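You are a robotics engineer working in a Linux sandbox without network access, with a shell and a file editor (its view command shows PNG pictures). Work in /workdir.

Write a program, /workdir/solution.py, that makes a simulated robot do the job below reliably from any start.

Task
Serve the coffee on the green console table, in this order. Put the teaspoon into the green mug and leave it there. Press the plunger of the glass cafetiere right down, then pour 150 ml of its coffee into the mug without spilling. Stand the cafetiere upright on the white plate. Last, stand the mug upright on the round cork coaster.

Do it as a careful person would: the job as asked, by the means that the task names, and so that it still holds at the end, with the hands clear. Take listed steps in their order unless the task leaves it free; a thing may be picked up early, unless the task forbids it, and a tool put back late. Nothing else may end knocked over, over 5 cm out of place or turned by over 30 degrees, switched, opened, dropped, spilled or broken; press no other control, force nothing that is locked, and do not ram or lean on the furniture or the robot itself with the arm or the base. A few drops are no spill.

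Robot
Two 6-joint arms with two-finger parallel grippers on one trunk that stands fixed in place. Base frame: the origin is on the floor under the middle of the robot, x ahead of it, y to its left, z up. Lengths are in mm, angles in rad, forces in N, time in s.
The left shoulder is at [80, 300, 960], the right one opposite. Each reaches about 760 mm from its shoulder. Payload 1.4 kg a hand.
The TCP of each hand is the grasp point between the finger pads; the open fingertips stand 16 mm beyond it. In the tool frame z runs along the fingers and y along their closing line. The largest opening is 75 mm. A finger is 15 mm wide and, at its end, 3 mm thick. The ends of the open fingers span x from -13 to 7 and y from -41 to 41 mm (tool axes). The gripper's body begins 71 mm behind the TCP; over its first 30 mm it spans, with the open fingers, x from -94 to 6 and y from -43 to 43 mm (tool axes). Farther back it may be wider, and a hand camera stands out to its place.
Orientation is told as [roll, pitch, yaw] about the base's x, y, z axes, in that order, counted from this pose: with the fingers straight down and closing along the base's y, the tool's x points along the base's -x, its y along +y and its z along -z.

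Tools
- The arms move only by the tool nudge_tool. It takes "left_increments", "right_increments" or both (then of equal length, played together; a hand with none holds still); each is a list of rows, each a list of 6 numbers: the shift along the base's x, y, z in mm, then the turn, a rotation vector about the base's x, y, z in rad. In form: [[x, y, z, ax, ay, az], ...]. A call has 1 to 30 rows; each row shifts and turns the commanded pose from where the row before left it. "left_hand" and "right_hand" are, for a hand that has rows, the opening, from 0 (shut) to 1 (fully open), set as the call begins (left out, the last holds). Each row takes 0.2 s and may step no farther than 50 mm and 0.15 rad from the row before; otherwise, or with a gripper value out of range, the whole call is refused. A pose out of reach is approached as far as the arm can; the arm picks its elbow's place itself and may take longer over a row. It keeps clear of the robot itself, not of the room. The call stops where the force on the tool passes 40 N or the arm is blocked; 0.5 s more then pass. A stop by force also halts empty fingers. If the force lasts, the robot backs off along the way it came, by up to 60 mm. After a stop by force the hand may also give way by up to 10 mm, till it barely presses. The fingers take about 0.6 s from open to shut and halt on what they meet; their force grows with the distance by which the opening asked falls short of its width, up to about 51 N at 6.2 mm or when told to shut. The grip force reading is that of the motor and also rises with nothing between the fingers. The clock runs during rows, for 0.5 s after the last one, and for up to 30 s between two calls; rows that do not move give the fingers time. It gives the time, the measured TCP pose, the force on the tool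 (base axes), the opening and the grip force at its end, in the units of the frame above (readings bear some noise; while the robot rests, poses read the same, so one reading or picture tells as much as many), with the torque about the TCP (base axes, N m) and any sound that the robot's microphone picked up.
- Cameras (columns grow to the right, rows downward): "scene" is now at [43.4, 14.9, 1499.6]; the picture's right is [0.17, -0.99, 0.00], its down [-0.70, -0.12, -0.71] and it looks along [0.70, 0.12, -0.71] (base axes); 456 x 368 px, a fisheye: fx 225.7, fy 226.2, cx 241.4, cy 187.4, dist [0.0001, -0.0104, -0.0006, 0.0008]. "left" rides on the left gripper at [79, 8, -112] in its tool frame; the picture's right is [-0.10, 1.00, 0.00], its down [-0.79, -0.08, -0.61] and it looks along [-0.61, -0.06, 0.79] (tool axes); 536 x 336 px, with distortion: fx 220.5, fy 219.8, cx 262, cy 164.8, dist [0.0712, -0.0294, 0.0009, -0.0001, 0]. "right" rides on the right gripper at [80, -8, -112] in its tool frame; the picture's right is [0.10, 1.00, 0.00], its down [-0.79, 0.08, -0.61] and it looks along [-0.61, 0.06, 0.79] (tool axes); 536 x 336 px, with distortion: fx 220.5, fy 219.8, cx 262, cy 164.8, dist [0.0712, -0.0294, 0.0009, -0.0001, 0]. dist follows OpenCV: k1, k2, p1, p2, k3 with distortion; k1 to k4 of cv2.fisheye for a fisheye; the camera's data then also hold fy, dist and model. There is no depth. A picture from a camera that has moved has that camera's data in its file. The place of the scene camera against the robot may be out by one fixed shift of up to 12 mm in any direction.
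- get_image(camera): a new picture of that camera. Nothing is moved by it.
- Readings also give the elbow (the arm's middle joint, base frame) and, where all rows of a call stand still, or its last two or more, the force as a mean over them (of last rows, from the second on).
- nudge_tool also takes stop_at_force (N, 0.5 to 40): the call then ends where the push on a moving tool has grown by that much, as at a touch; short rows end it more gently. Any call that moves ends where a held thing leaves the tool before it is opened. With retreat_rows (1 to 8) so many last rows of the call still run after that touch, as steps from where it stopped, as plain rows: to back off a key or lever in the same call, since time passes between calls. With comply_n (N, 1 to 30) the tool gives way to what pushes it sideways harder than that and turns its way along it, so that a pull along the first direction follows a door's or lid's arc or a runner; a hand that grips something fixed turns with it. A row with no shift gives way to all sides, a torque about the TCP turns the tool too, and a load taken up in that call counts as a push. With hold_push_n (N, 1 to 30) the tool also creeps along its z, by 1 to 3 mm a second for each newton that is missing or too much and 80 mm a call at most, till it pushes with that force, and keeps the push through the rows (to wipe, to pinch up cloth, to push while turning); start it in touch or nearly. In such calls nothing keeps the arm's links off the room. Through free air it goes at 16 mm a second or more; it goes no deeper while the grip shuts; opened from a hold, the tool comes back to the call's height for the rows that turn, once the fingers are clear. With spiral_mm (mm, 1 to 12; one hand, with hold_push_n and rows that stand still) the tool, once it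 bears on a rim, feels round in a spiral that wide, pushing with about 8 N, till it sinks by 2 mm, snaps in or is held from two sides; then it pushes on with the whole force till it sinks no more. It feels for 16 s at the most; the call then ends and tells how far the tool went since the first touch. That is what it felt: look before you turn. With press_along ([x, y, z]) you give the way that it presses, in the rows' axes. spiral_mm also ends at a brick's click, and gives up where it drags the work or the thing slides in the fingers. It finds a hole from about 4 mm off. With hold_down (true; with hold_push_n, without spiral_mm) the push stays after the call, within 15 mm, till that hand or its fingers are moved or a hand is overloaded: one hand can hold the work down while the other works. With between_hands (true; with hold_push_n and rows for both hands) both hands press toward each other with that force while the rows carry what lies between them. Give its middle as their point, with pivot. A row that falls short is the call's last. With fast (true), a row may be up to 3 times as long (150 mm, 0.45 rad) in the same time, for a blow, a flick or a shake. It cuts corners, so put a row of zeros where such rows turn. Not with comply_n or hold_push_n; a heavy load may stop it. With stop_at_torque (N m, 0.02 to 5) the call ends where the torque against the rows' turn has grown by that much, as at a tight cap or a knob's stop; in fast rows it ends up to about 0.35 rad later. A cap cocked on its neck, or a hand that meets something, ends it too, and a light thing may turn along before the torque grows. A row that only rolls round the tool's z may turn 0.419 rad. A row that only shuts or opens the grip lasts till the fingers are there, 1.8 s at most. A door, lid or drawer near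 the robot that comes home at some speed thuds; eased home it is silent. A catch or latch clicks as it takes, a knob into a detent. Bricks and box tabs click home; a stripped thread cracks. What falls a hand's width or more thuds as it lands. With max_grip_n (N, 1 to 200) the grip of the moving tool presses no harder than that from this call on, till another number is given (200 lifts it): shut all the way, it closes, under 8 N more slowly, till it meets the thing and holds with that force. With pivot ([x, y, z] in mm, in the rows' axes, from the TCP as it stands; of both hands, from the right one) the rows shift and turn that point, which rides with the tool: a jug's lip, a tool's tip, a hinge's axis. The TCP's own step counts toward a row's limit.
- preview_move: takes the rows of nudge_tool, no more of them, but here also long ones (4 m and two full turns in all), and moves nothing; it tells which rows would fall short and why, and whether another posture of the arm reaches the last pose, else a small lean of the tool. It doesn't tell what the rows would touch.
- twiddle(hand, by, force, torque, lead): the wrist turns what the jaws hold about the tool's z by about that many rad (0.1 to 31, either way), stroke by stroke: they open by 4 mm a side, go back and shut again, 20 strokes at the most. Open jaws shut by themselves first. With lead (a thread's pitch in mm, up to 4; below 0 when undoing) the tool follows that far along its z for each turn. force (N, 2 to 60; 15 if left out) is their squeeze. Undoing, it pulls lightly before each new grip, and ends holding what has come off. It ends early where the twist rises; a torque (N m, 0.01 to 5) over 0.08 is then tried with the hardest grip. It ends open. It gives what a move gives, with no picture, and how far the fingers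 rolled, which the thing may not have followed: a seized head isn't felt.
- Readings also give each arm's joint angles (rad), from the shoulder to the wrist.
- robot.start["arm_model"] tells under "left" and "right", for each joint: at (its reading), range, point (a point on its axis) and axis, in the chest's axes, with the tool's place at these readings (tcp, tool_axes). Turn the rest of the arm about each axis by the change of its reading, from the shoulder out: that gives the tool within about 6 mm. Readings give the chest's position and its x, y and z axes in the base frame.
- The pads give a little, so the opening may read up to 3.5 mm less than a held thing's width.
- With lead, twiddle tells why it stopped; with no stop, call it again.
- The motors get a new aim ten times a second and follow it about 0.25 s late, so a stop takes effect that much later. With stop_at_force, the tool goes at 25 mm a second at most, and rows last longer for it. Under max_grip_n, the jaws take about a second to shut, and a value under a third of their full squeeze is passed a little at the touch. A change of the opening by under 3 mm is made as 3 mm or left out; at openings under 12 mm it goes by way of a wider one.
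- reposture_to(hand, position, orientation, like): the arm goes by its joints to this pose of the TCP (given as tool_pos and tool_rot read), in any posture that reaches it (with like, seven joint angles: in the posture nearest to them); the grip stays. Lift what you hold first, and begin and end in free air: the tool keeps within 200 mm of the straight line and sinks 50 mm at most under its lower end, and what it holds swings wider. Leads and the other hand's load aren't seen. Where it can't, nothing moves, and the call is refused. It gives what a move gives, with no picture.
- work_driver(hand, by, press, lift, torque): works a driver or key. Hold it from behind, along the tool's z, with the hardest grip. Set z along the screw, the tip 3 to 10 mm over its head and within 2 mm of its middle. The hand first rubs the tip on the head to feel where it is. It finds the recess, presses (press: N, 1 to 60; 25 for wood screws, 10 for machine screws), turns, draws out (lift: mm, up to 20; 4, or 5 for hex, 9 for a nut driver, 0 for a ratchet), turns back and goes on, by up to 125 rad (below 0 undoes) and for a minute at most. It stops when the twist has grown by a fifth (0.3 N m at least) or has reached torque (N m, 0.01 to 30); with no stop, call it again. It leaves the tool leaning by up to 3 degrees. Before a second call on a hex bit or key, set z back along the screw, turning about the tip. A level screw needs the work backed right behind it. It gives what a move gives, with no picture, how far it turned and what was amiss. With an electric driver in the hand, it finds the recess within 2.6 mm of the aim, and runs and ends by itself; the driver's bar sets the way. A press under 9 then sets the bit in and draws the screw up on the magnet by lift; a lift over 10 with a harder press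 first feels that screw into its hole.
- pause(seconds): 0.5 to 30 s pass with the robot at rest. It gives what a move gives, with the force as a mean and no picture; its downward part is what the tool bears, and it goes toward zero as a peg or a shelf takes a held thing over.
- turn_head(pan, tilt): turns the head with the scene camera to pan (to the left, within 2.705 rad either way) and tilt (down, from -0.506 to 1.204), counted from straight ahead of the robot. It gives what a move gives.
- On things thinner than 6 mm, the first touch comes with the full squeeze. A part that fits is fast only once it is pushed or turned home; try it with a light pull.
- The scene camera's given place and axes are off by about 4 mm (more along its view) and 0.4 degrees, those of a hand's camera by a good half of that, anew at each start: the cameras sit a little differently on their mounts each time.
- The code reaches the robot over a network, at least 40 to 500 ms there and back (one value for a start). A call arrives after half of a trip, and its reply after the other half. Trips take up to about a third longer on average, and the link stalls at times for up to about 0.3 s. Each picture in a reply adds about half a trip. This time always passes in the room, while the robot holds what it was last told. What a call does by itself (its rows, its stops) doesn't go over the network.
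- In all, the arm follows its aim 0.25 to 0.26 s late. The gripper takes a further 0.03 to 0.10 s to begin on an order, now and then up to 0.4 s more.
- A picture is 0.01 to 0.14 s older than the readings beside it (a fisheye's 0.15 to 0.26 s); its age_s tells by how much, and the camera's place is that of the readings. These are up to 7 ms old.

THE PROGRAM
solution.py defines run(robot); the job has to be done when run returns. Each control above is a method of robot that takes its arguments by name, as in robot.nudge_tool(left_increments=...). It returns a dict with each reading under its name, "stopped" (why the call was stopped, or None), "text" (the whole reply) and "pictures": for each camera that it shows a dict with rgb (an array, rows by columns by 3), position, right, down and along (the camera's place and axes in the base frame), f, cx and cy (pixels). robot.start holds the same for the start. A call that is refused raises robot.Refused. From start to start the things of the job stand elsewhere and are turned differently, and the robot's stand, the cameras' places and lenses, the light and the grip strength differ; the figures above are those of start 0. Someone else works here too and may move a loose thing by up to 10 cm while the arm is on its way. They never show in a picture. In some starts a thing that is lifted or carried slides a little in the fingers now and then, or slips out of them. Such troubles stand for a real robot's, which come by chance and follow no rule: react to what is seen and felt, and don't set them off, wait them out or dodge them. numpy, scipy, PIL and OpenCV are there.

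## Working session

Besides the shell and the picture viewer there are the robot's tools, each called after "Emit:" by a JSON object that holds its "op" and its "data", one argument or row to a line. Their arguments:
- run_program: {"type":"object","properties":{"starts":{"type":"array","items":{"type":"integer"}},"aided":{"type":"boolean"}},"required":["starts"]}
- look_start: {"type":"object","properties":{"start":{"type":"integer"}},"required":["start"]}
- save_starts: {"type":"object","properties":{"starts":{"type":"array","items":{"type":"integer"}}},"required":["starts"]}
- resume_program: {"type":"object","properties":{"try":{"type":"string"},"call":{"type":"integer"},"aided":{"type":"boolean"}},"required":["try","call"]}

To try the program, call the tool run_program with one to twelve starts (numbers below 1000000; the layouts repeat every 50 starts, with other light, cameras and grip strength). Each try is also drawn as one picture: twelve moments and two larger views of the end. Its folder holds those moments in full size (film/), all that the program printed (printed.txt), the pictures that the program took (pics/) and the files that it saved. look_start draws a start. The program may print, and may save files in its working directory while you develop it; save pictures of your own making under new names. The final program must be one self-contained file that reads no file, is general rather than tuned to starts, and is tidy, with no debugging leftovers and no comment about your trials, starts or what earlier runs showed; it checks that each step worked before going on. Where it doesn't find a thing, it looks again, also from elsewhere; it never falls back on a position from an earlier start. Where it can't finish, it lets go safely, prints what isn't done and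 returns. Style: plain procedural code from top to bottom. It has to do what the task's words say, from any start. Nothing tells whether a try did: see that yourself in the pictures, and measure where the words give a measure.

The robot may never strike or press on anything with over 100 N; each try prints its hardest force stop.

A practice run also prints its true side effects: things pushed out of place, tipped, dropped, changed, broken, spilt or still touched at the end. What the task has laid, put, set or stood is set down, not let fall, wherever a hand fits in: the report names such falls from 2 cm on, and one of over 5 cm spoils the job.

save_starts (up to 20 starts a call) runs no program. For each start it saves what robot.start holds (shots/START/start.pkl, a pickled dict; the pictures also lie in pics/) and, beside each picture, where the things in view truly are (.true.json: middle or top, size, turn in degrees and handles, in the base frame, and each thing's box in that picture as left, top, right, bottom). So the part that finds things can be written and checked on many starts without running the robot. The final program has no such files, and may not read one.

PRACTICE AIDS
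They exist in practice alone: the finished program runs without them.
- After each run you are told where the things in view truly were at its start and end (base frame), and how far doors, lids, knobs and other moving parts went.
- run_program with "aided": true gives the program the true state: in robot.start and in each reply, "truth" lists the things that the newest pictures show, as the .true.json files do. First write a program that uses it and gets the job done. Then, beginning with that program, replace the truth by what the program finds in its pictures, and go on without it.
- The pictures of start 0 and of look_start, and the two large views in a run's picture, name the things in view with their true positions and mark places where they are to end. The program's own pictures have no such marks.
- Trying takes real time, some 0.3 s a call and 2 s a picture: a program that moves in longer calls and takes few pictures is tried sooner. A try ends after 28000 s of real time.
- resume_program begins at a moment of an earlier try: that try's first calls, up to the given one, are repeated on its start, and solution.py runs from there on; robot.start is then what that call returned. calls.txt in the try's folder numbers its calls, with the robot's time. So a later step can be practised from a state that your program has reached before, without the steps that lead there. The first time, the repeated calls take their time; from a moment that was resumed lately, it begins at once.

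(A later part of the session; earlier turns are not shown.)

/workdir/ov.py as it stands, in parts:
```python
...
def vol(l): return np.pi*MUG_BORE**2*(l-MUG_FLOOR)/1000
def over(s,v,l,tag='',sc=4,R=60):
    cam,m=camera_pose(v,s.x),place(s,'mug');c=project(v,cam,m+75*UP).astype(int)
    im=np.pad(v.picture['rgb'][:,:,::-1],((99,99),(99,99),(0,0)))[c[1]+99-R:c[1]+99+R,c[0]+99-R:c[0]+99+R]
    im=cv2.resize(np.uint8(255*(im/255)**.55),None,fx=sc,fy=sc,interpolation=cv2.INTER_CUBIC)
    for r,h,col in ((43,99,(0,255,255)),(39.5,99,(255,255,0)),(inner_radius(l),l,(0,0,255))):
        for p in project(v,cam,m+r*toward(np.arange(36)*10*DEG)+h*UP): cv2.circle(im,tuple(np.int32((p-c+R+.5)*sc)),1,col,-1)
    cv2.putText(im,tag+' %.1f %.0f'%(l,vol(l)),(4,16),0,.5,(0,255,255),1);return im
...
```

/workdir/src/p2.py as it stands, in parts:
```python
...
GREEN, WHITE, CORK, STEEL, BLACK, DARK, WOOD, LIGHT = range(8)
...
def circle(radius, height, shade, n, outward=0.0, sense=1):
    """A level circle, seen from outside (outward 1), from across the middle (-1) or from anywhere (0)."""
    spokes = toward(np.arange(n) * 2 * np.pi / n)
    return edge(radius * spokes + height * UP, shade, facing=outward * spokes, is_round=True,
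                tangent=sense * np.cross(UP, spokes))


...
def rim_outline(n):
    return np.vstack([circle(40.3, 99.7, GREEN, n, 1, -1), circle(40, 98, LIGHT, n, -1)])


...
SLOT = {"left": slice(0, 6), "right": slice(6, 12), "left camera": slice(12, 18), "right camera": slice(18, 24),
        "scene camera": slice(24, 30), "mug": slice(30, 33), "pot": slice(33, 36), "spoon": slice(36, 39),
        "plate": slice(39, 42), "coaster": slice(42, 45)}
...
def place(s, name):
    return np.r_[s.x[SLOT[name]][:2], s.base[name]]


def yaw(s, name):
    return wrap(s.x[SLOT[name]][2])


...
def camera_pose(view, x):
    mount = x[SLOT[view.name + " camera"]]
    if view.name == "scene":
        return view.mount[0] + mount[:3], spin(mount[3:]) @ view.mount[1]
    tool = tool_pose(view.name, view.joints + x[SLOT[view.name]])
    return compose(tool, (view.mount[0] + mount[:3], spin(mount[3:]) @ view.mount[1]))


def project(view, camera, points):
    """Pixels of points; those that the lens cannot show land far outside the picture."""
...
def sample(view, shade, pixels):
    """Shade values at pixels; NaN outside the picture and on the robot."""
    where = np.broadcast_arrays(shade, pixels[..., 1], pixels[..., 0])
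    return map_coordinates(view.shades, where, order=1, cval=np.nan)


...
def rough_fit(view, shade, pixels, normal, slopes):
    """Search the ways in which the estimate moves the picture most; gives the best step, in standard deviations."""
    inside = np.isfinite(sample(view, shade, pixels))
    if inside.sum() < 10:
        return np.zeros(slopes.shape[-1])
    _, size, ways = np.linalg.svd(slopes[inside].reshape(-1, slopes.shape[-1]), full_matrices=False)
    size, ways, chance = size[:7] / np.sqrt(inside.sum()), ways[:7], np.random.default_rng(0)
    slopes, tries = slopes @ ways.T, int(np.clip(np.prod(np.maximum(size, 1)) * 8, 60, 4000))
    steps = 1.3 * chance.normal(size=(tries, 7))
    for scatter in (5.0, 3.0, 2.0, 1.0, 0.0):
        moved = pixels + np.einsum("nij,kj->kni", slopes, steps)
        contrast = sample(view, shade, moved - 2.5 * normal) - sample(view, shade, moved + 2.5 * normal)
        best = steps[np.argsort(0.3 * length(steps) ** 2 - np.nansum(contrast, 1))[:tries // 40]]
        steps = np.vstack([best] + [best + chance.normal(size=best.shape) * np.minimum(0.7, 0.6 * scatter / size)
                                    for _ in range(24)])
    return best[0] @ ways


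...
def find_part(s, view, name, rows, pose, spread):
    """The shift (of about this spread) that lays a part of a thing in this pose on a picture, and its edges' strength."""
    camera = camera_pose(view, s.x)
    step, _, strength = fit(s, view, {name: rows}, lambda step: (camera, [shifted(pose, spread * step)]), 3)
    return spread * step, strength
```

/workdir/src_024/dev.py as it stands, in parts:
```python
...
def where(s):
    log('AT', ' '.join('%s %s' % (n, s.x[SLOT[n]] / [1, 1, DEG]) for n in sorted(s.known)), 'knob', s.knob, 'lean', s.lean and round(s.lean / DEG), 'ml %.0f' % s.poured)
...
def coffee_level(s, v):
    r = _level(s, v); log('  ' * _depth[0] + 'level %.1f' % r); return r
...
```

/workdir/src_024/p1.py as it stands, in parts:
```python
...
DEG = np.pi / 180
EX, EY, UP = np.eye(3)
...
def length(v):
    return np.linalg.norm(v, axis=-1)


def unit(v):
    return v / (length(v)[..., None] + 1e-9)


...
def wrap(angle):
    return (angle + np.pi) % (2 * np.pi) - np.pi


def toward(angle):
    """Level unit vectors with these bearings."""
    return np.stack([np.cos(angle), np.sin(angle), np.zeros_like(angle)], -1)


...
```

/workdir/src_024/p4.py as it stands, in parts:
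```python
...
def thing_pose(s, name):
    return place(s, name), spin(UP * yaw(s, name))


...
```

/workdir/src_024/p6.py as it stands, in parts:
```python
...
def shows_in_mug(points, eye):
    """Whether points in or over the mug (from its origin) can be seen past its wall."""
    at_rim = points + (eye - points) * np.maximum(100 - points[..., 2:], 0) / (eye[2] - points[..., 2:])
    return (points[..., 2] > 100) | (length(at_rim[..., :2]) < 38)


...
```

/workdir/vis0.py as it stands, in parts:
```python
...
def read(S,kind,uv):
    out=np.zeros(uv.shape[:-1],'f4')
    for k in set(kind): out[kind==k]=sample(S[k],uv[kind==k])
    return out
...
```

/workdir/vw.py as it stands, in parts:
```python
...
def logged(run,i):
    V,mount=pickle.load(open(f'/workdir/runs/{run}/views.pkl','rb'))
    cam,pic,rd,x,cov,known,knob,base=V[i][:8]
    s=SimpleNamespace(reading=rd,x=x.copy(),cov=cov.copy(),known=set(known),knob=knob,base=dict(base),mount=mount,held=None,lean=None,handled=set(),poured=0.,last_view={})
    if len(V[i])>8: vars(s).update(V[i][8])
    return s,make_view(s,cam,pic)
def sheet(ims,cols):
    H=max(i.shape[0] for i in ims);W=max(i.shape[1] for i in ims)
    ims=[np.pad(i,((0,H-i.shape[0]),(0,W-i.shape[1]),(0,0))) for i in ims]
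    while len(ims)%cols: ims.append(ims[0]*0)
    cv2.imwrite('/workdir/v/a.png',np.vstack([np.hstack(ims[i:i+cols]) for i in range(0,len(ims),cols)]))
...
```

```bash
cd /workdir && cat src/dev.py src/x0.py src/x1.py src/x2.py; echo ------; echo -----; cat rp.py lg.sh vw.py ov.py t2.py; ls runs | tail -30
```

```text
# ================================================================ DEV ONLY
import pickle, time, traceback
np.set_printoptions(precision=1, suppress=True, linewidth=200)
_LOG = open('log.txt', 'w')
_S = [None]
_N = [0]; _moves = []
def log(*a):
    s = _S[0]
    print('%6.1f' % (s.reading['time'] if s else 0), *a, file=_LOG, flush=True)
def _fmt(v):
    if isinstance(v, (bool, np.bool_, str, type(None))): return str(v)
    if isinstance(v, (float, np.floating)): return '%.2f' % v
    if isinstance(v, np.ndarray) and v.size <= 6: return str(v.round(2))
    if isinstance(v, tuple) and len(v) == 2 and isinstance(v[1], np.ndarray) and v[1].shape == (3, 3):
        z, x = v[1][:, 2], v[1][:, 0]
        h, p = np.arctan2(z[1], z[0]), -np.arcsin(z[2]); m = aim(h, p).T @ v[1]
        return '<%s h%.0f p%.0f r%.0f>' % (v[0].round(0), h / DEG, p / DEG, np.arctan2(m[1, 0], m[0, 0]) / DEG)
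    if isinstance(v, tuple) and len(v) <= 4: return '(' + ','.join(_fmt(k) for k in v) + ')'
    if isinstance(v, int): return str(v)
    return '_'
_depth = [0]
def _trace(name):
    if name not in globals(): return
    f = globals()[name]
    def g(s, *a, **k):
        _S[0] = s
        log('  ' * _depth[0] + name, *map(_fmt, a), *('%s=%s' % (i, _fmt(j)) for i, j in k.items()))
        _depth[0] += 1
        try: r = f(s, *a, **k)
        finally: _depth[0] -= 1
        if r is not None: log('  ' * _depth[0] + '->', name, _fmt(r))
        return r
    globals()[name] = g
_follow, _refine, _take, _support = follow, refine, take, support
def follow(s, hand, poses, weights=None, **o):
    _S[0] = s
    r = _follow(s, hand, poses, weights, **o)
    t = true_pose(s, hand); R = s.reading; A = s.arm[hand]; q = joints_for(hand, poses[-1])
    _moves.append((hand, len(poses), q, true_joints(s, hand), A.way.copy(), A.trim.copy(), sag(hand, q, A.weight, A.centre), A.weight, s.held, R[hand + '_finger_gap'], R['time']))
    log('  ' * _depth[0] + '.', hand[0], len(poses), _fmt(poses[-1]), 'err', t[0] - poses[-1][0], turn_between(poses[-1][1], t[1]) / DEG,
        'lag %.0f' % length(read_pose(R, hand)[0] - s.arm[hand].command[0]), 'F', R[hand + '_force'], 'gap', R[hand + '_finger_gap'], R[hand + '_gripper_force'],
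        'w%.1f' % s.arm[hand].weight, r or '', R.get('sound') or '')
    return r
_views = []
def take(s, camera):
    v = _take(s, camera); _N[0] += 1; v.n = _N[0]
    _views.append((camera, v.picture, {k: u for k, u in s.reading.items() if k != 'pictures'}, s.x.copy(), s.cov.copy(), set(s.known), s.knob, dict(s.base), dict(held=s.held, lean=s.lean, goals={h: s.arm[h].goal for h in SIDE})))
    log('  ' * _depth[0] + 'pic', len(_views) - 1, camera)
    return v
def refine(s, view, names):
    x0 = s.x.copy(); _refine(s, view, names); d = s.x - x0
    log('  ' * _depth[0] + 'refine', view.name, ' '.join('%s %s/%.2f' % (n[:3], (d[SLOT[n]] / [1, 1, DEG]), _support(s, [view], n, s.x[SLOT[n]])) for n in names),
        s.x[SLOT[view.name]] / DEG if view.name != 'scene' else '')
def where(s):
    log('AT', ' '.join('%s %s' % (n, s.x[SLOT[n]] / [1, 1, DEG]) for n in sorted(s.known)), 'knob', s.knob, 'lean', s.lean and round(s.lean / DEG), 'ml %.0f' % s.poured)
def snap(s, tag):
    where(s)
    d = {k: v for k, v in vars(s).items() if k != 'robot'}
    pickle.dump(d, open('snap_%s.pkl' % tag, 'wb')); log('SNAP', tag, 'calls', s.robot.n)
class _Count:
    def __init__(self, r): self.r, self.n, self.start, self.Refused = r, 0, r.start, r.Refused
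    def __getattr__(self, k):
        def f(**a):
            self.n += 1; return getattr(self.r, k)(**a)
        return f
def restore(robot, path):
    s = SimpleNamespace(robot=robot, **pickle.load(open('/workdir/runs/' + path, 'rb'))); _S[0] = s; return s
for _n in '''undisturbed measure close_in travel set_fingers pick_spoon relay_spoon dip_spoon spoon_into_mug locate let_go press_plunger take_knob push_home knob_height twist_pot move_mug set_down mug_onto_coaster place_mug coffee_in_mug take_pot fill_mug stand_pot_on_plate pour_coffee pot_onto_plate'''.split() + TRACE.split(): _trace(_n)
_survey, _K = survey, [0]
def survey(s):
    r = _survey(s); _K[0] += 1; snap(s, str(_K[0])); return r
_level = coffee_level
def coffee_level(s, v):
    r = _level(s, v); log('  ' * _depth[0] + 'level %.1f' % r); return r
_run = run
def run(robot):
    robot = _Count(robot)
    try: dev_run(robot)
    except Exception:
        log(traceback.format_exc()); print(traceback.format_exc()[-400:])
    finally:
        if _S[0]: where(_S[0]); pickle.dump((_views, _S[0].mount), open('views.pkl', 'wb')); pickle.dump(_moves, open('moves.pkl', 'wb'))

TRACE = ''
def dev_run(robot): _run(robot)

TRACE = ''
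def dev_run(robot):
    s = begin(robot)
    survey(s); snap(s, 'survey')
    for i in range(3):
        spoon_into_mug(s)
        if s.spoon_in_mug: break
        survey(s, ['spoon'])
    for h in SIDE:
        if length(true_pose(s, h)[0] - rest_pose(h)[0]) > 40:
            take(s, h)
            m = place(s, 'mug'); b = bearing(m - shoulder(h))
            travel(s, h, (m + 215 * UP - 10 * toward(b), aim(b, 30 * DEG)), 0); take(s, h)
    survey(s); snap(s, 'spoon')

TRACE = ''
def dev_run(robot):
    import glob
    best = None
    for f in glob.glob('/workdir/runs/02[34]_start[25]/snap_*.pkl'):
        d = pickle.load(open(f, 'rb'))
        e = abs(d['reading']['time'] - robot.start['time']) + length(np.array(d['reading']['left_tool_pos']) - robot.start['left_tool_pos'])
        if best is None or e < best[0]: best = (e, f)
    s = restore(robot, best[1].split('runs/')[1]); s.last_view = {}; s.reading = robot.start
    print(best)
    s.known.discard('pot'); s.seen = {}; s.handled = set(s.known); survey(s)
    p = peeping_pose(s)
    for d in ([0, 0, 0],):
        travel(s, 'left', shifted(p, np.array(d, float)), 0)
        v = take(s, 'left'); ok = measure(s, v, 'mug'); print(ok, 'level %.1f' % coffee_level(s, v), 'ml %.0f' % coffee_in_mug(s))
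    rest(s, 'left')
    grip = mug_grips(s)[0][1]
    close_in(s, "left", "mug", grip, [grip[1] @ MUG_RETREAT + 15 * UP], MUG_GAP)
    slide(s, "left", compose(thing_pose(s, "mug"), grip), 9)
    set_fingers(s, "left", 0)
    poses, weights, held = lifting(s, "left", "mug", grip, mug_load(s, grip), 120)
    follow(s, 'left', poses, weights)
    g = s.arm['left'].goal
    goal = np.array([470., 300, 1150]), aim(0, 20 * DEG)
    slide(s, 'left', goal)
    side = np.sign(grip[0] @ grip[1][:, 1])
    slide(s, 'left', (goal[0], aim(0, -10 * DEG, -side * 112 * DEG)))
    take(s, 'left'); take(s, 'scene')
    robot.pause(seconds=15)
    take(s, 'left')
------
-----
# replay of the filter on logged views
exec(open('vw.py').read().split("if __name__")[0])
def load_run(run):
    V,mount=pickle.load(open(f'/workdir/runs/{run}/views.pkl','rb'));out=[]
    for e in V:
        cam,pic,rd,x,cov,known,knob,base=e[:8]
        s=SimpleNamespace(reading=rd,x=x.copy(),cov=cov.copy(),known=set(known),knob=knob,base=dict(base),mount=mount,held=e[8]['held'] if len(e)>8 else None,lean=None,last_view={})
        out.append((s,make_view(s,cam,pic)))
    return out
def replay(L,verbose=False,once=True):
    s=SimpleNamespace(x=np.zeros(45),cov=np.diag(SPREAD**2),last_view={},held=None);res=[];last=None;i=0
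    while i<len(L)-3:
        l,v=L[i];names=[k[1].name for k in L[i:i+3]]
        if names==['scene','left','right'] and all(at_rest(l,h) for h in SIDE):
            n=L[i+3][0];s.known,s.knob,s.base=set(n.known),n.knob,n.base
            fresh=[k for k in n.known if last is None or k not in last.known or length((n.x-last.x)[SLOT[k]]/[1,1,DEG])>3 and k in('mug','pot','spoon')]
            for k in fresh: s.x[SLOT[k]]=n.x[SLOT[k]];forget(s,k)
            if last is None: s.x[:30]=0.7*n.x[:30]
            cov=s.cov
            for p in range(2):
                if once: s.cov=cov
                for _,w in L[i:i+3]: refine(s,w,sorted(s.known))
            last=n;i+=3;continue
        if v.name!='scene' and not at_rest(l,v.name) and l.held in(None,) and last is not None:
            s.known,s.knob,s.base=set(l.known),l.knob,l.base
            cam=camera_pose(v,s.x);k=min(s.known-{'plate','coaster'},key=lambda k:length(place(s,k)[:2]-true_pose(l,v.name)[0][:2]))
            x0,c0=s.x.copy(),s.cov.copy();refine(s,v,sorted(s.known))
            rel=lambda x:compose(inverse((np.r_[x[SLOT[k]][:2],TABLE],spin(UP*x[SLOT[k]][2]))),tool_pose(v.name,v.joints+x[SLOT[v.name]]))[0]
            d=s.x-x0;sup=support(s,[v],k,s.x[SLOT[k]])
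            res.append((i,v.name,k,length(rel(s.x)-rel(x0)),sup,np.sqrt(d@np.linalg.solve(c0+np.diag(DRIFT**2+1e-9),d))))
            if verbose: print(i,v.name,k,rel(s.x)-rel(x0),'sup %.2f mah %.1f'%res[-1][4:],s.x[SLOT[v.name]]/DEG)
        i+=1
    return res
if __name__=='__main__':
    R={r:load_run(r)[:n] for r,n in (('024_start40',52),('024_start2',75),('023_start5',45))}
    for slack,post in ((0.01,0),(0.6,0),(0.6,1.5),(1.0,0),(1.0,1.5),(1.5,0)):
        OUTLINE_SLACK=np.array([1,1,.8])*slack;POSTURE=post
        A=[e for L in R.values() for e in replay(L)]
        print(slack,post,'shift',np.array([e[3] for e in A]).round(0),'\n  rms %.1f sup %.2f min %.2f mah %.1f max %.1f'%(np.sqrt(np.mean([e[3]**2 for e in A])),np.mean([e[4] for e in A]),min(e[4] for e in A),np.mean([e[5] for e in A]),max(e[5] for e in A)),flush=True)
#!/bin/bash
# lg.sh RUN_START [from_t to_t] : condensed log
awk -v a=${2:-0} -v b=${3:-99999} '$1+0>=a && $1+0<=b' runs/$1/log.txt | grep -v -E "refine|locate|undisturbed$|undisturbed True|measure _|measure True|close_in True| set_fingers (left|right)" | sed -E 's/ +/ /g; s/\. / /g; s/\[ /[/g; s/\.\]/]/g; s/, /,/g; s/ \]/]/g' | cut -c1-${W:-170}
# vw.py RUN scale cols idx[:names]... : draw logged views (estimate as before the refine; with + after refine)
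exec(open('/workdir/dv.py').read())
def logged(run,i):
    V,mount=pickle.load(open(f'/workdir/runs/{run}/views.pkl','rb'))
    cam,pic,rd,x,cov,known,knob,base=V[i][:8]
    s=SimpleNamespace(reading=rd,x=x.copy(),cov=cov.copy(),known=set(known),knob=knob,base=dict(base),mount=mount,held=None,lean=None,handled=set(),poured=0.,last_view={})
    if len(V[i])>8: vars(s).update(V[i][8])
    return s,make_view(s,cam,pic)
def sheet(ims,cols):
    H=max(i.shape[0] for i in ims);W=max(i.shape[1] for i in ims)
    ims=[np.pad(i,((0,H-i.shape[0]),(0,W-i.shape[1]),(0,0))) for i in ims]
    while len(ims)%cols: ims.append(ims[0]*0)
    cv2.imwrite('/workdir/v/a.png',np.vstack([np.hstack(ims[i:i+cols]) for i in range(0,len(ims),cols)]))
if __name__=='__main__':
    run,sc,cols=sys.argv[1],float(sys.argv[2]),int(sys.argv[3]);ims=[]
    for a in sys.argv[4:]:
        r=run
        if '/' in a: r,a=a.split('/')
        s,v=logged(r,int(a.strip('+-')))
        if '+' in a: refine(s,v,standing(s))
        im=draw(s,v,[] if '-' in a else sorted(s.known),sc);cv2.putText(im,r[-7:]+' '+a,(4,16),0,.5,(0,255,255),1);ims.append(im)
    sheet(ims,cols)
exec(open('/workdir/vw.py').read().split("if __name__")[0])
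inner_radius=lambda h:MUG_BORE+0*h
def vol(l): return np.pi*MUG_BORE**2*(l-MUG_FLOOR)/1000
def over(s,v,l,tag='',sc=4,R=60):
    cam,m=camera_pose(v,s.x),place(s,'mug');c=project(v,cam,m+75*UP).astype(int)
    im=np.pad(v.picture['rgb'][:,:,::-1],((99,99),(99,99),(0,0)))[c[1]+99-R:c[1]+99+R,c[0]+99-R:c[0]+99+R]
    im=cv2.resize(np.uint8(255*(im/255)**.55),None,fx=sc,fy=sc,interpolation=cv2.INTER_CUBIC)
    for r,h,col in ((43,99,(0,255,255)),(39.5,99,(255,255,0)),(inner_radius(l),l,(0,0,255))):
        for p in project(v,cam,m+r*toward(np.arange(36)*10*DEG)+h*UP): cv2.circle(im,tuple(np.int32((p-c+R+.5)*sc)),1,col,-1)
    cv2.putText(im,tag+' %.1f %.0f'%(l,vol(l)),(4,16),0,.5,(0,255,255),1);return im
if __name__=='__main__':
    ims=[]
    for a in sys.argv[1:]:
        r,i=a.split('/');s,v=logged(r,int(i));s.known.discard('pot');s.cov[30:33,30:33]+=np.diag([2.5,2.5,3*DEG])**2
        refine(s,v,standing(s));ims.append(over(s,v,coffee_level(s,v),a))
    sheet(ims,4)
exec(open('dv.py').read())
import sys
def fp(p):
    z=p[1][:,2];return '%s h%.0f p%.0f'%(p[0].round(0),bearing(z)/DEG,-np.arcsin(z[2])/DEG)
def balls_now(s,h): return RESTING_ARM[h]
for i in eval(sys.argv[1]):
    s=layout(i);s.known.discard('spoon');s.lean=-yaw(s,'mug');t0=time.time()
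    plans = [(knob_ease(s, hand, heading, pitch, yaw(s, "pot")) - 0.2 * abs(heading - headings.mean()), hand, heading, pitch)
             for hand, pitch, headings in knob_ways(s) for heading in headings]
    k=max(plans);s.knob=KNOB_DOWN
    o='%2d knob %.1f %s p%.0f | pour %.1f twist %.1f'%(i,k[0],k[1][0],k[3]/DEG,best_pour(s,s.x[SLOT['mug']])[0],best_twist(s)[0])
    def move_mug(s,grip,spot,target=None):
        global o
        o+=' MOVE %s->%s e%.1f'%((s.x[SLOT['mug']]/[1,1,DEG]).round(),(spot/[1,1,DEG]).round(),mug_move_ease(s,grip,spot));s.x[SLOT['mug']]=spot
    r=place_mug(s);b=best_pour(s,s.x[SLOT['mug']]);t=best_twist(s)
    if b[1] is not None:
        o+=' pour %.1f@%.0f lag %.0f twist %.1f %.0f'%(b[0],b[1]/DEG,give('right',compose(pouring_frame(place(s,'mug'),b[1],FIRST_TILT),POT_GRIP),POT_LOAD),t[0],t[1]/DEG)
        s.x[35]+=t[1];ob=pouring_balls(s,b[1]);pp=peeping_pose(s,ob)
        o+=' grip %.1f peep %.1f'%(pot_grip_ease(s,yaw(s,'pot')),ease('left',[pp],obstacles(s),0,35,other=ob))
    sp=plate_spot(s);o+=' plate %.0f lag %.0f'%(sp[2]/DEG,give('right',compose(frame_at(s,sp,30),POT_GRIP),POT_LOAD))
    s.x[SLOT['pot']]=sp;o=o+' C';o0=o;mug_onto_coaster(s);o=o0+o[o.rindex(' e'):]
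    print(o,'%.0fs'%(time.time()-t0),flush=True)
010_start0
011_start0
012_start0
013_start0
014_start0
015_start0
016_start0
017_start0
018_start22
019_start0
020_start1
020_start10
020_start14
020_start21
020_start31
020_start4
020_start40
020_start43
021_start1
021_start10
021_start4
022_start5
023_start5
024_start14
024_start2
024_start40
025_start2
026_start5
027_start2
028_start5
```

```bash
cd /workdir && cat dv.py && sed -i 's/steps = 1.3 \* chance.normal(size=(tries, 7))/steps = 1.3 * chance.normal(size=(tries, len(size)))/' src/p2.py && cat > t4.py <<'E'
exec(open('/workdir/ov.py').read().split("if __name__")[0])
L=['024_start2/87']+['025_start2/%d'%i for i in range(3,6)]+['027_start2/3','027_start2/4','023_start5/52','023_start5/54']+['026_start5/%d'%i for i in range(3,6)]+['028_start5/3','028_start5/4']
ims=[]
for a in L:
    r,i=a.split('/');s,v=logged(r,int(i))
    if v.name!='left': print(a,v.name);continue
    s.known.discard('pot')
    sh,st=find_part(s,v,'mug',rim_outline(48),thing_pose(s,'mug'),np.array([4,4,4.]))
    s.x[SLOT['mug']][:2]+=sh[:2];s.base['mug']+=sh[2]
    l=coffee_level(s,v);print(a,sh,'%.2f level %.1f ml %.0f'%(st,l,vol(l)));ims.append(over(s,v,l,a))
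sheet(ims,4)
E
export OMP_NUM_THREADS=1 OPENBLAS_NUM_THREADS=1; python t4.py
```

```text
# offline helpers
import pickle,time,sys
for f in('p1','p2'): exec(open(f'/workdir/src/{f}.py').read())
from common import load
np.set_printoptions(precision=2,suppress=True,linewidth=170)
def state(st):
    s=SimpleNamespace(reading=st,x=np.zeros(45),cov=np.diag(SPREAD**2),known=set(),knob=KNOB_UP,base=dict.fromkeys(THINGS,TABLE),lean=None,held=None,handled=set(),poured=0.,seen={},last_view={})
    s.mount={h:compose(inverse(read_pose(st,h)),camera_as_read(st['pictures'][h])) for h in SIDE};return s
def truth(T):
    o={}
    for k,n,d in(('mug','green mug',-20.5),('pot','cafetiere',-28),('spoon','teaspoon',48),('plate','side plate',0),('coaster','coaster',0)):
        if n in T: t=T[n];a=t['yaw']*DEG;o[k]=np.r_[(np.array(t['centre'])+d*toward(a))[:2],a]
    return o
def draw(s,v,names,sc=2):
    im=cv2.resize(v.picture['rgb'][:,:,::-1],None,fx=sc,fy=sc,interpolation=cv2.INTER_CUBIC)
    cv2.drawContours(im,[np.int32(k*sc) for k in cv2.findContours(np.isnan(v.shades[0]).astype('u1'),0,1)[0]],-1,(255,128,0),1)
    if names:
      sh,px,n=expected_edges(s,v,{k:outline(s,k) for k in names},lambda st:(camera_pose(v,s.x),[thing_pose(s,k) for k in names]),np.zeros(1))[:3];d,w=find_edges(v,sh,px,n,2)
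      for a,b in zip(px,w): cv2.circle(im,tuple(np.clip((a+.5)*sc-.5,-9,2999).round().astype(int)),1,(0,255,255) if b>.25 else (255,0,255),-1)
    return im
def logs(i,run='020'):
    log,st=pickle.load(open(f'/workdir/runs/{run}_start{i}/log.pkl','rb'));return log,st,truth(load(i%50)[1])
for f in('p3','p4','p5','p6'): exec(open(f'/workdir/src/{f}.py').read())
def layout(i):
    st,T=load(i);s=state(st);tr=truth(T)
    s.arm={h:SimpleNamespace(command=None,goal=None,trim=np.zeros(6),way=np.zeros(6),weight=0.,centre=np.zeros(3),balls=np.zeros((0,4))) for h in SIDE}
    for k in THINGS: s.x[SLOT[k]]=tr[k];s.known.add(k)
    s.views=[make_view(s,'scene',st['pictures']['scene'])];return sTraceback (most recent call last):
  File "/workdir/t4.py", line 1, in <module>
    exec(open('/workdir/ov.py').read().split("if __name__")[0])
    ~~~~^^^^^^^^^^^^^^^^^^^^^^^^^^^^^^^^^^^^^^^^^^^^^^^^^^^^^^^
  File "<string>", line 1
    exec(open('/workdir/vw.py').read().split("
                                             ^
SyntaxError: unterminated string literal (detected at line 1)
```

```bash
cd /workdir && sed -i "1s/.*/exec(open('\/workdir\/ov.py').read().split('\\\\nif __name__')[0])/" t4.py && head -2 t4.py && export OMP_NUM_THREADS=1 OPENBLAS_NUM_THREADS=1; python t4.py
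```

```text
exec(open('/workdir/ov.py').read().split('\nif __name__')[0])
L=['024_start2/87']+['025_start2/%d'%i for i in range(3,6)]+['027_start2/3','027_start2/4','023_start5/52','023_start5/54']+['026_start5/%d'%i for i in range(3,6)]+['028_start5/3','028_start5/4']
024_start2/87 [ 0.47 -0.53  2.61] 0.54 level 43.2 ml 167
025_start2/3 [-0.41 -0.02  2.65] 0.54 level 43.6 ml 168
025_start2/4 [ 0.09 -3.01  3.91] 0.57 level 44.3 ml 172
025_start2/5 [-1.36 -1.8   3.05] 0.58 level 44.2 ml 171
027_start2/3 [-4.84  0.66  0.21] 0.55 level 43.0 ml 166
027_start2/4 [-1.39 -1.56  2.86] 0.56 level 44.0 ml 170
023_start5/52 [-2.84 -0.22  3.01] 0.56 level 40.9 ml 156
023_start5/54 [-0.4   1.16  1.93] 0.59 level 39.9 ml 151
026_start5/3 [-0.35 -0.93  1.78] 0.62 level 38.6 ml 145
026_start5/4 [ 0.83 -2.62  2.99] 0.58 level 38.8 ml 146
026_start5/5 [-1.18 -0.25  2.32] 0.61 level 39.5 ml 149
028_start5/3 [ 0.1  -2.38  1.86] 0.59 level 38.9 ml 146
028_start5/4 [ 0.49 -0.67  1.2 ] 0.58 level 38.0 ml 142
```

```bash
cd /workdir && export OMP_NUM_THREADS=1 OPENBLAS_NUM_THREADS=1; for r in 023_start5 024_start2 024_start40; do echo $r; grep -n -A3 "travel left.*r-90" runs/$r/log.txt | grep -E "travel|pic" | cut -c1-120; done; python vw.py 024_start2 1 3 87- 80- 023_start5/50- 023_start5/46- 026_start5/3- 025_start2/3-
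```

```text
023_start5
60:  63.0   travel left <[ 606.  214. 1114.] h-38 p32 r-90> 0
62-  69.0   pic 8 left
247: 206.5   travel left <[ 447.  166. 1134.] h-38 p32 r-90> 0
250- 212.2     pic 40 left
024_start2
192: 159.4   travel left <[ 575.  157. 1118.] h-36 p36 r-90> 0
194- 164.8   pic 26 left
466: 342.9   travel left <[ 495.  119. 1150.] h-56 p36 r-90> 0
469- 348.6     pic 70 left
024_start40
60:  52.2   travel left <[ 556.  245. 1118.] h-36 p36 r-90> 0
62-  57.1   pic 8 left
```

View /workdir/v/a.png

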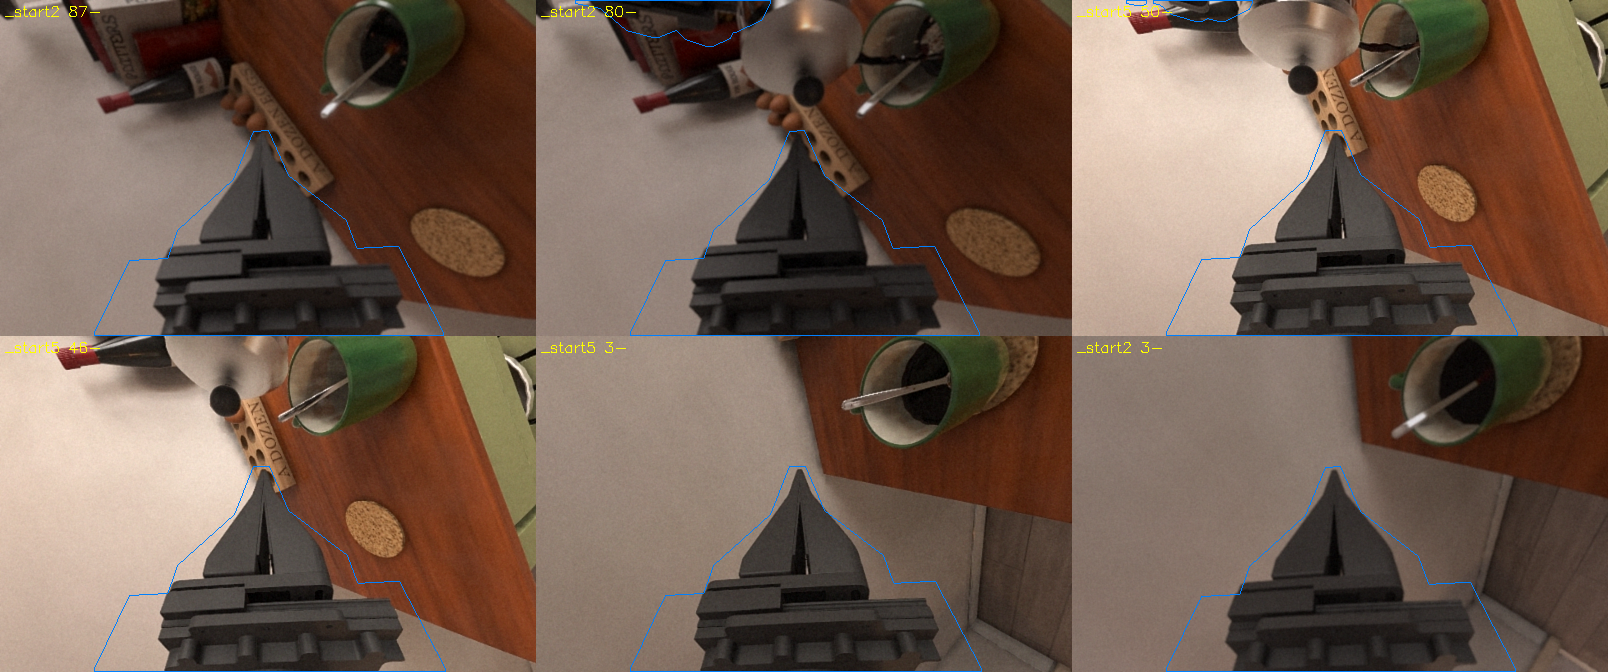

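```bash
cd /workdir && cat > t5.py <<'E'
exec(open('/workdir/ov.py').read().split('\nif __name__')[0])
def spoon_scores(s, view):
    camera, mug = camera_pose(view, s.x), place(s, "mug")
    leans, skews = np.arange(-180, 180, 3) * DEG, np.arange(-60, 61, 12) * DEG
    rest = (38 * toward(leans) + 103 * UP)[:, None, None]
    foot = (-26 * toward(leans[:, None] + skews) + 10 * UP)[:, :, None]
    points = foot + (rest - foot) * np.linspace(0.5, 1.17, 24)[:, None]
    across = unit(np.cross(rest - foot, camera[0] - mug - points))
    light = np.stack([sample(view, LIGHT, project(view, camera, mug + points + d * across)) for d in (-8, -2.5, 0, 2.5, 8)])
    stem, sides = light[1:4], light[[0, 4]]
    ridge = np.maximum(stem.max(0) - sides.max(0), sides.min(0) - stem.min(0))
    ridge = np.where(shows_in_mug(points, camera[0] - mug), np.clip(ridge, 0, 0.5), np.nan)
    score = np.nansum(ridge, -1) / np.maximum(np.isfinite(ridge).sum(-1), 14)
    return leans, score, points
L='023_start5/8 024_start2/26 024_start40/8 023_start5/40 024_start2/70 024_start2/87 026_start5/3 025_start2/3'.split()
ims=[]
for a in L:
    r,i=a.split('/');s,v=logged(r,int(i));s.known.discard('pot');s.known.discard('spoon')
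    sh,st=find_part(s,v,'mug',rim_outline(48),thing_pose(s,'mug'),np.array([6,6,4.]))
    s.x[SLOT['mug']][:2]+=sh[:2];s.base['mug']+=sh[2]
    le,sc,pts=spoon_scores(s,v);k=np.unravel_index(np.argmax(sc),sc.shape)
    print(a,sh,'%.2f lean %.0f skew %d score %.2f other %.2f'%(st,le[k[0]]/DEG,k[1]-5,sc.max(),sc[np.abs(wrap(le-le[k[0]]))>.6].max()),'planned',s.lean and round((s.lean+yaw(s,'mug'))/DEG))
    im=over(s,v,coffee_level(s,v),a,sc=2,R=90);cam,m=camera_pose(v,s.x),place(s,'mug');c=project(v,cam,m+75*UP).astype(int)
    for p in project(v,cam,m+pts[k]): cv2.circle(im,tuple(np.int32((p-c+90+.5)*2)),1,(255,0,255),-1)
    ims.append(im)
sheet(ims,4)
E
export OMP_NUM_THREADS=1 OPENBLAS_NUM_THREADS=1; python t5.py
```

```text
023_start5/8 [-1.27 -1.78  2.04] 0.52 lean -9 skew 3 score 0.50 other 0.48 planned 1
024_start2/26 [-1.95 -2.37  4.55] 0.64 lean 150 skew 4 score 0.50 other 0.46 planned -69
024_start40/8 [ 0.83 -3.14  4.86] 0.62 lean 150 skew 4 score 0.50 other 0.43 planned 11
023_start5/40 [-0.38 -2.56  3.79] 0.61 lean -3 skew 0 score 0.45 other 0.38 planned -3
024_start2/70 [-3.02  0.15  2.05] 0.50 lean 174 skew -5 score 0.43 other 0.41 planned 23
024_start2/87 [ 0.68 -0.6   2.43] 0.55 lean 138 skew 4 score 0.50 other 0.46 planned 19
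026_start5/3 [-0.37 -0.96  1.81] 0.61 lean -174 skew 1 score 0.50 other 0.49 planned -3
025_start2/3 [-0.45 -0.02  2.69] 0.54 lean 42 skew -1 score 0.46 other 0.46 planned 30
```

View /workdir/v/a.png

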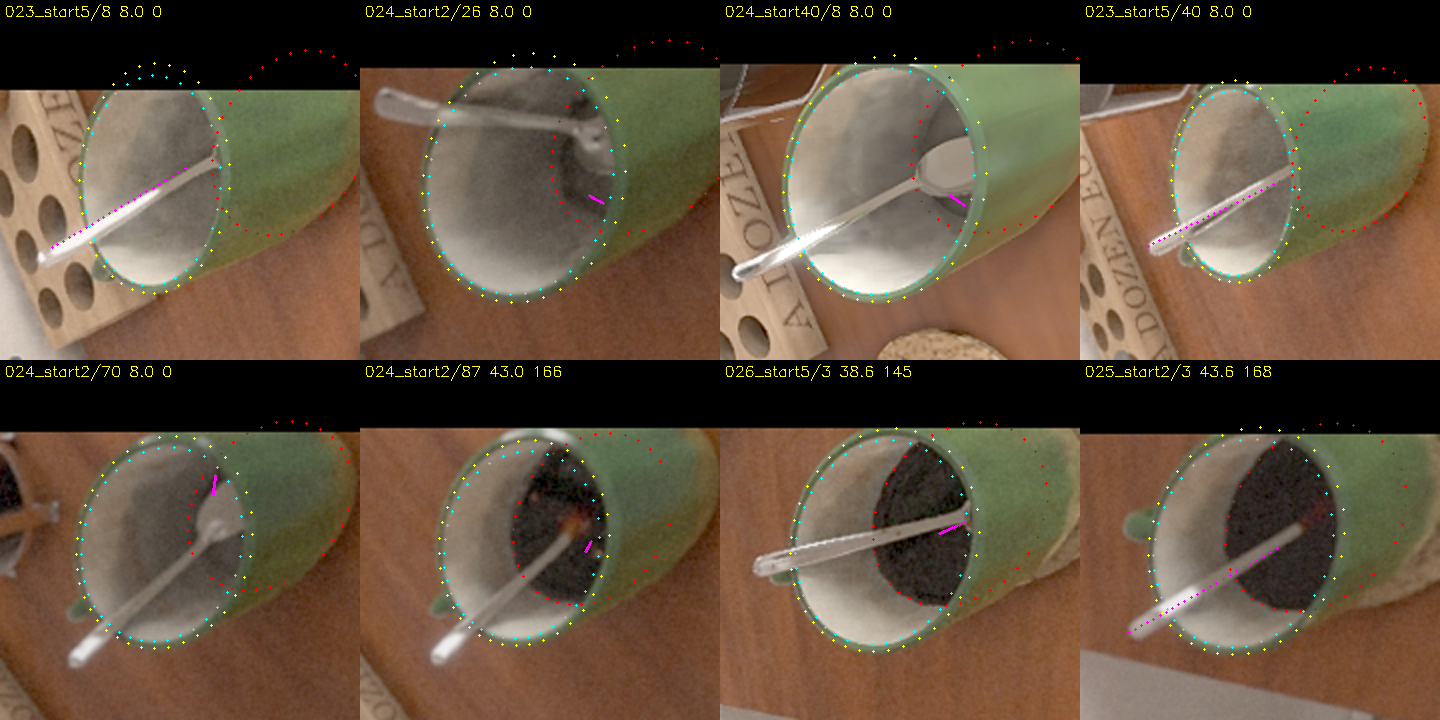

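```bash
cd /workdir && python - <<'E'
t=open('t5.py').read()
a=t.index('    across = unit');b=t.index("L='023")
t=t[:a]+'''    across = np.cross(unit(rest - foot), unit(camera[0] - mug - points))
    light = np.stack([sample(view, LIGHT, project(view, camera, mug + points + d * unit(across))) for d in (-7.5, -2, 0, 2, 7.5)])
    stem, sides = light[1:4], light[[0, 4]]
    ridge = np.maximum(stem.mean(0) - sides.max(0), sides.min(0) - stem.mean(0))
    ridge = np.where(shows_in_mug(points, camera[0] - mug), np.clip(ridge, -0.1, 0.3) * length(across), np.nan)
    return leans, np.nansum(ridge, -1) / 24, points
'''+t[b:]
open('t5.py','w').write(t)
E
export OMP_NUM_THREADS=1 OPENBLAS_NUM_THREADS=1; python t5.py
```

```text
023_start5/8 [-1.27 -1.78  2.04] 0.52 lean -6 skew 2 score 0.30 other 0.06 planned 1
024_start2/26 [-1.95 -2.37  4.55] 0.64 lean -81 skew 5 score 0.24 other 0.10 planned -69
024_start40/8 [ 0.83 -3.14  4.86] 0.62 lean 3 skew 0 score 0.25 other 0.05 planned 11
023_start5/40 [-0.38 -2.56  3.79] 0.61 lean -3 skew 2 score 0.23 other 0.06 planned -3
024_start2/70 [-3.02  0.15  2.05] 0.50 lean 12 skew -1 score 0.24 other 0.06 planned 23
024_start2/87 [ 0.68 -0.6   2.43] 0.55 lean 15 skew 0 score 0.21 other 0.12 planned 19
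026_start5/3 [-0.37 -0.96  1.81] 0.61 lean -9 skew 2 score 0.26 other 0.07 planned -3
025_start2/3 [-0.45 -0.02  2.69] 0.54 lean 42 skew -1 score 0.27 other 0.06 planned 30
```

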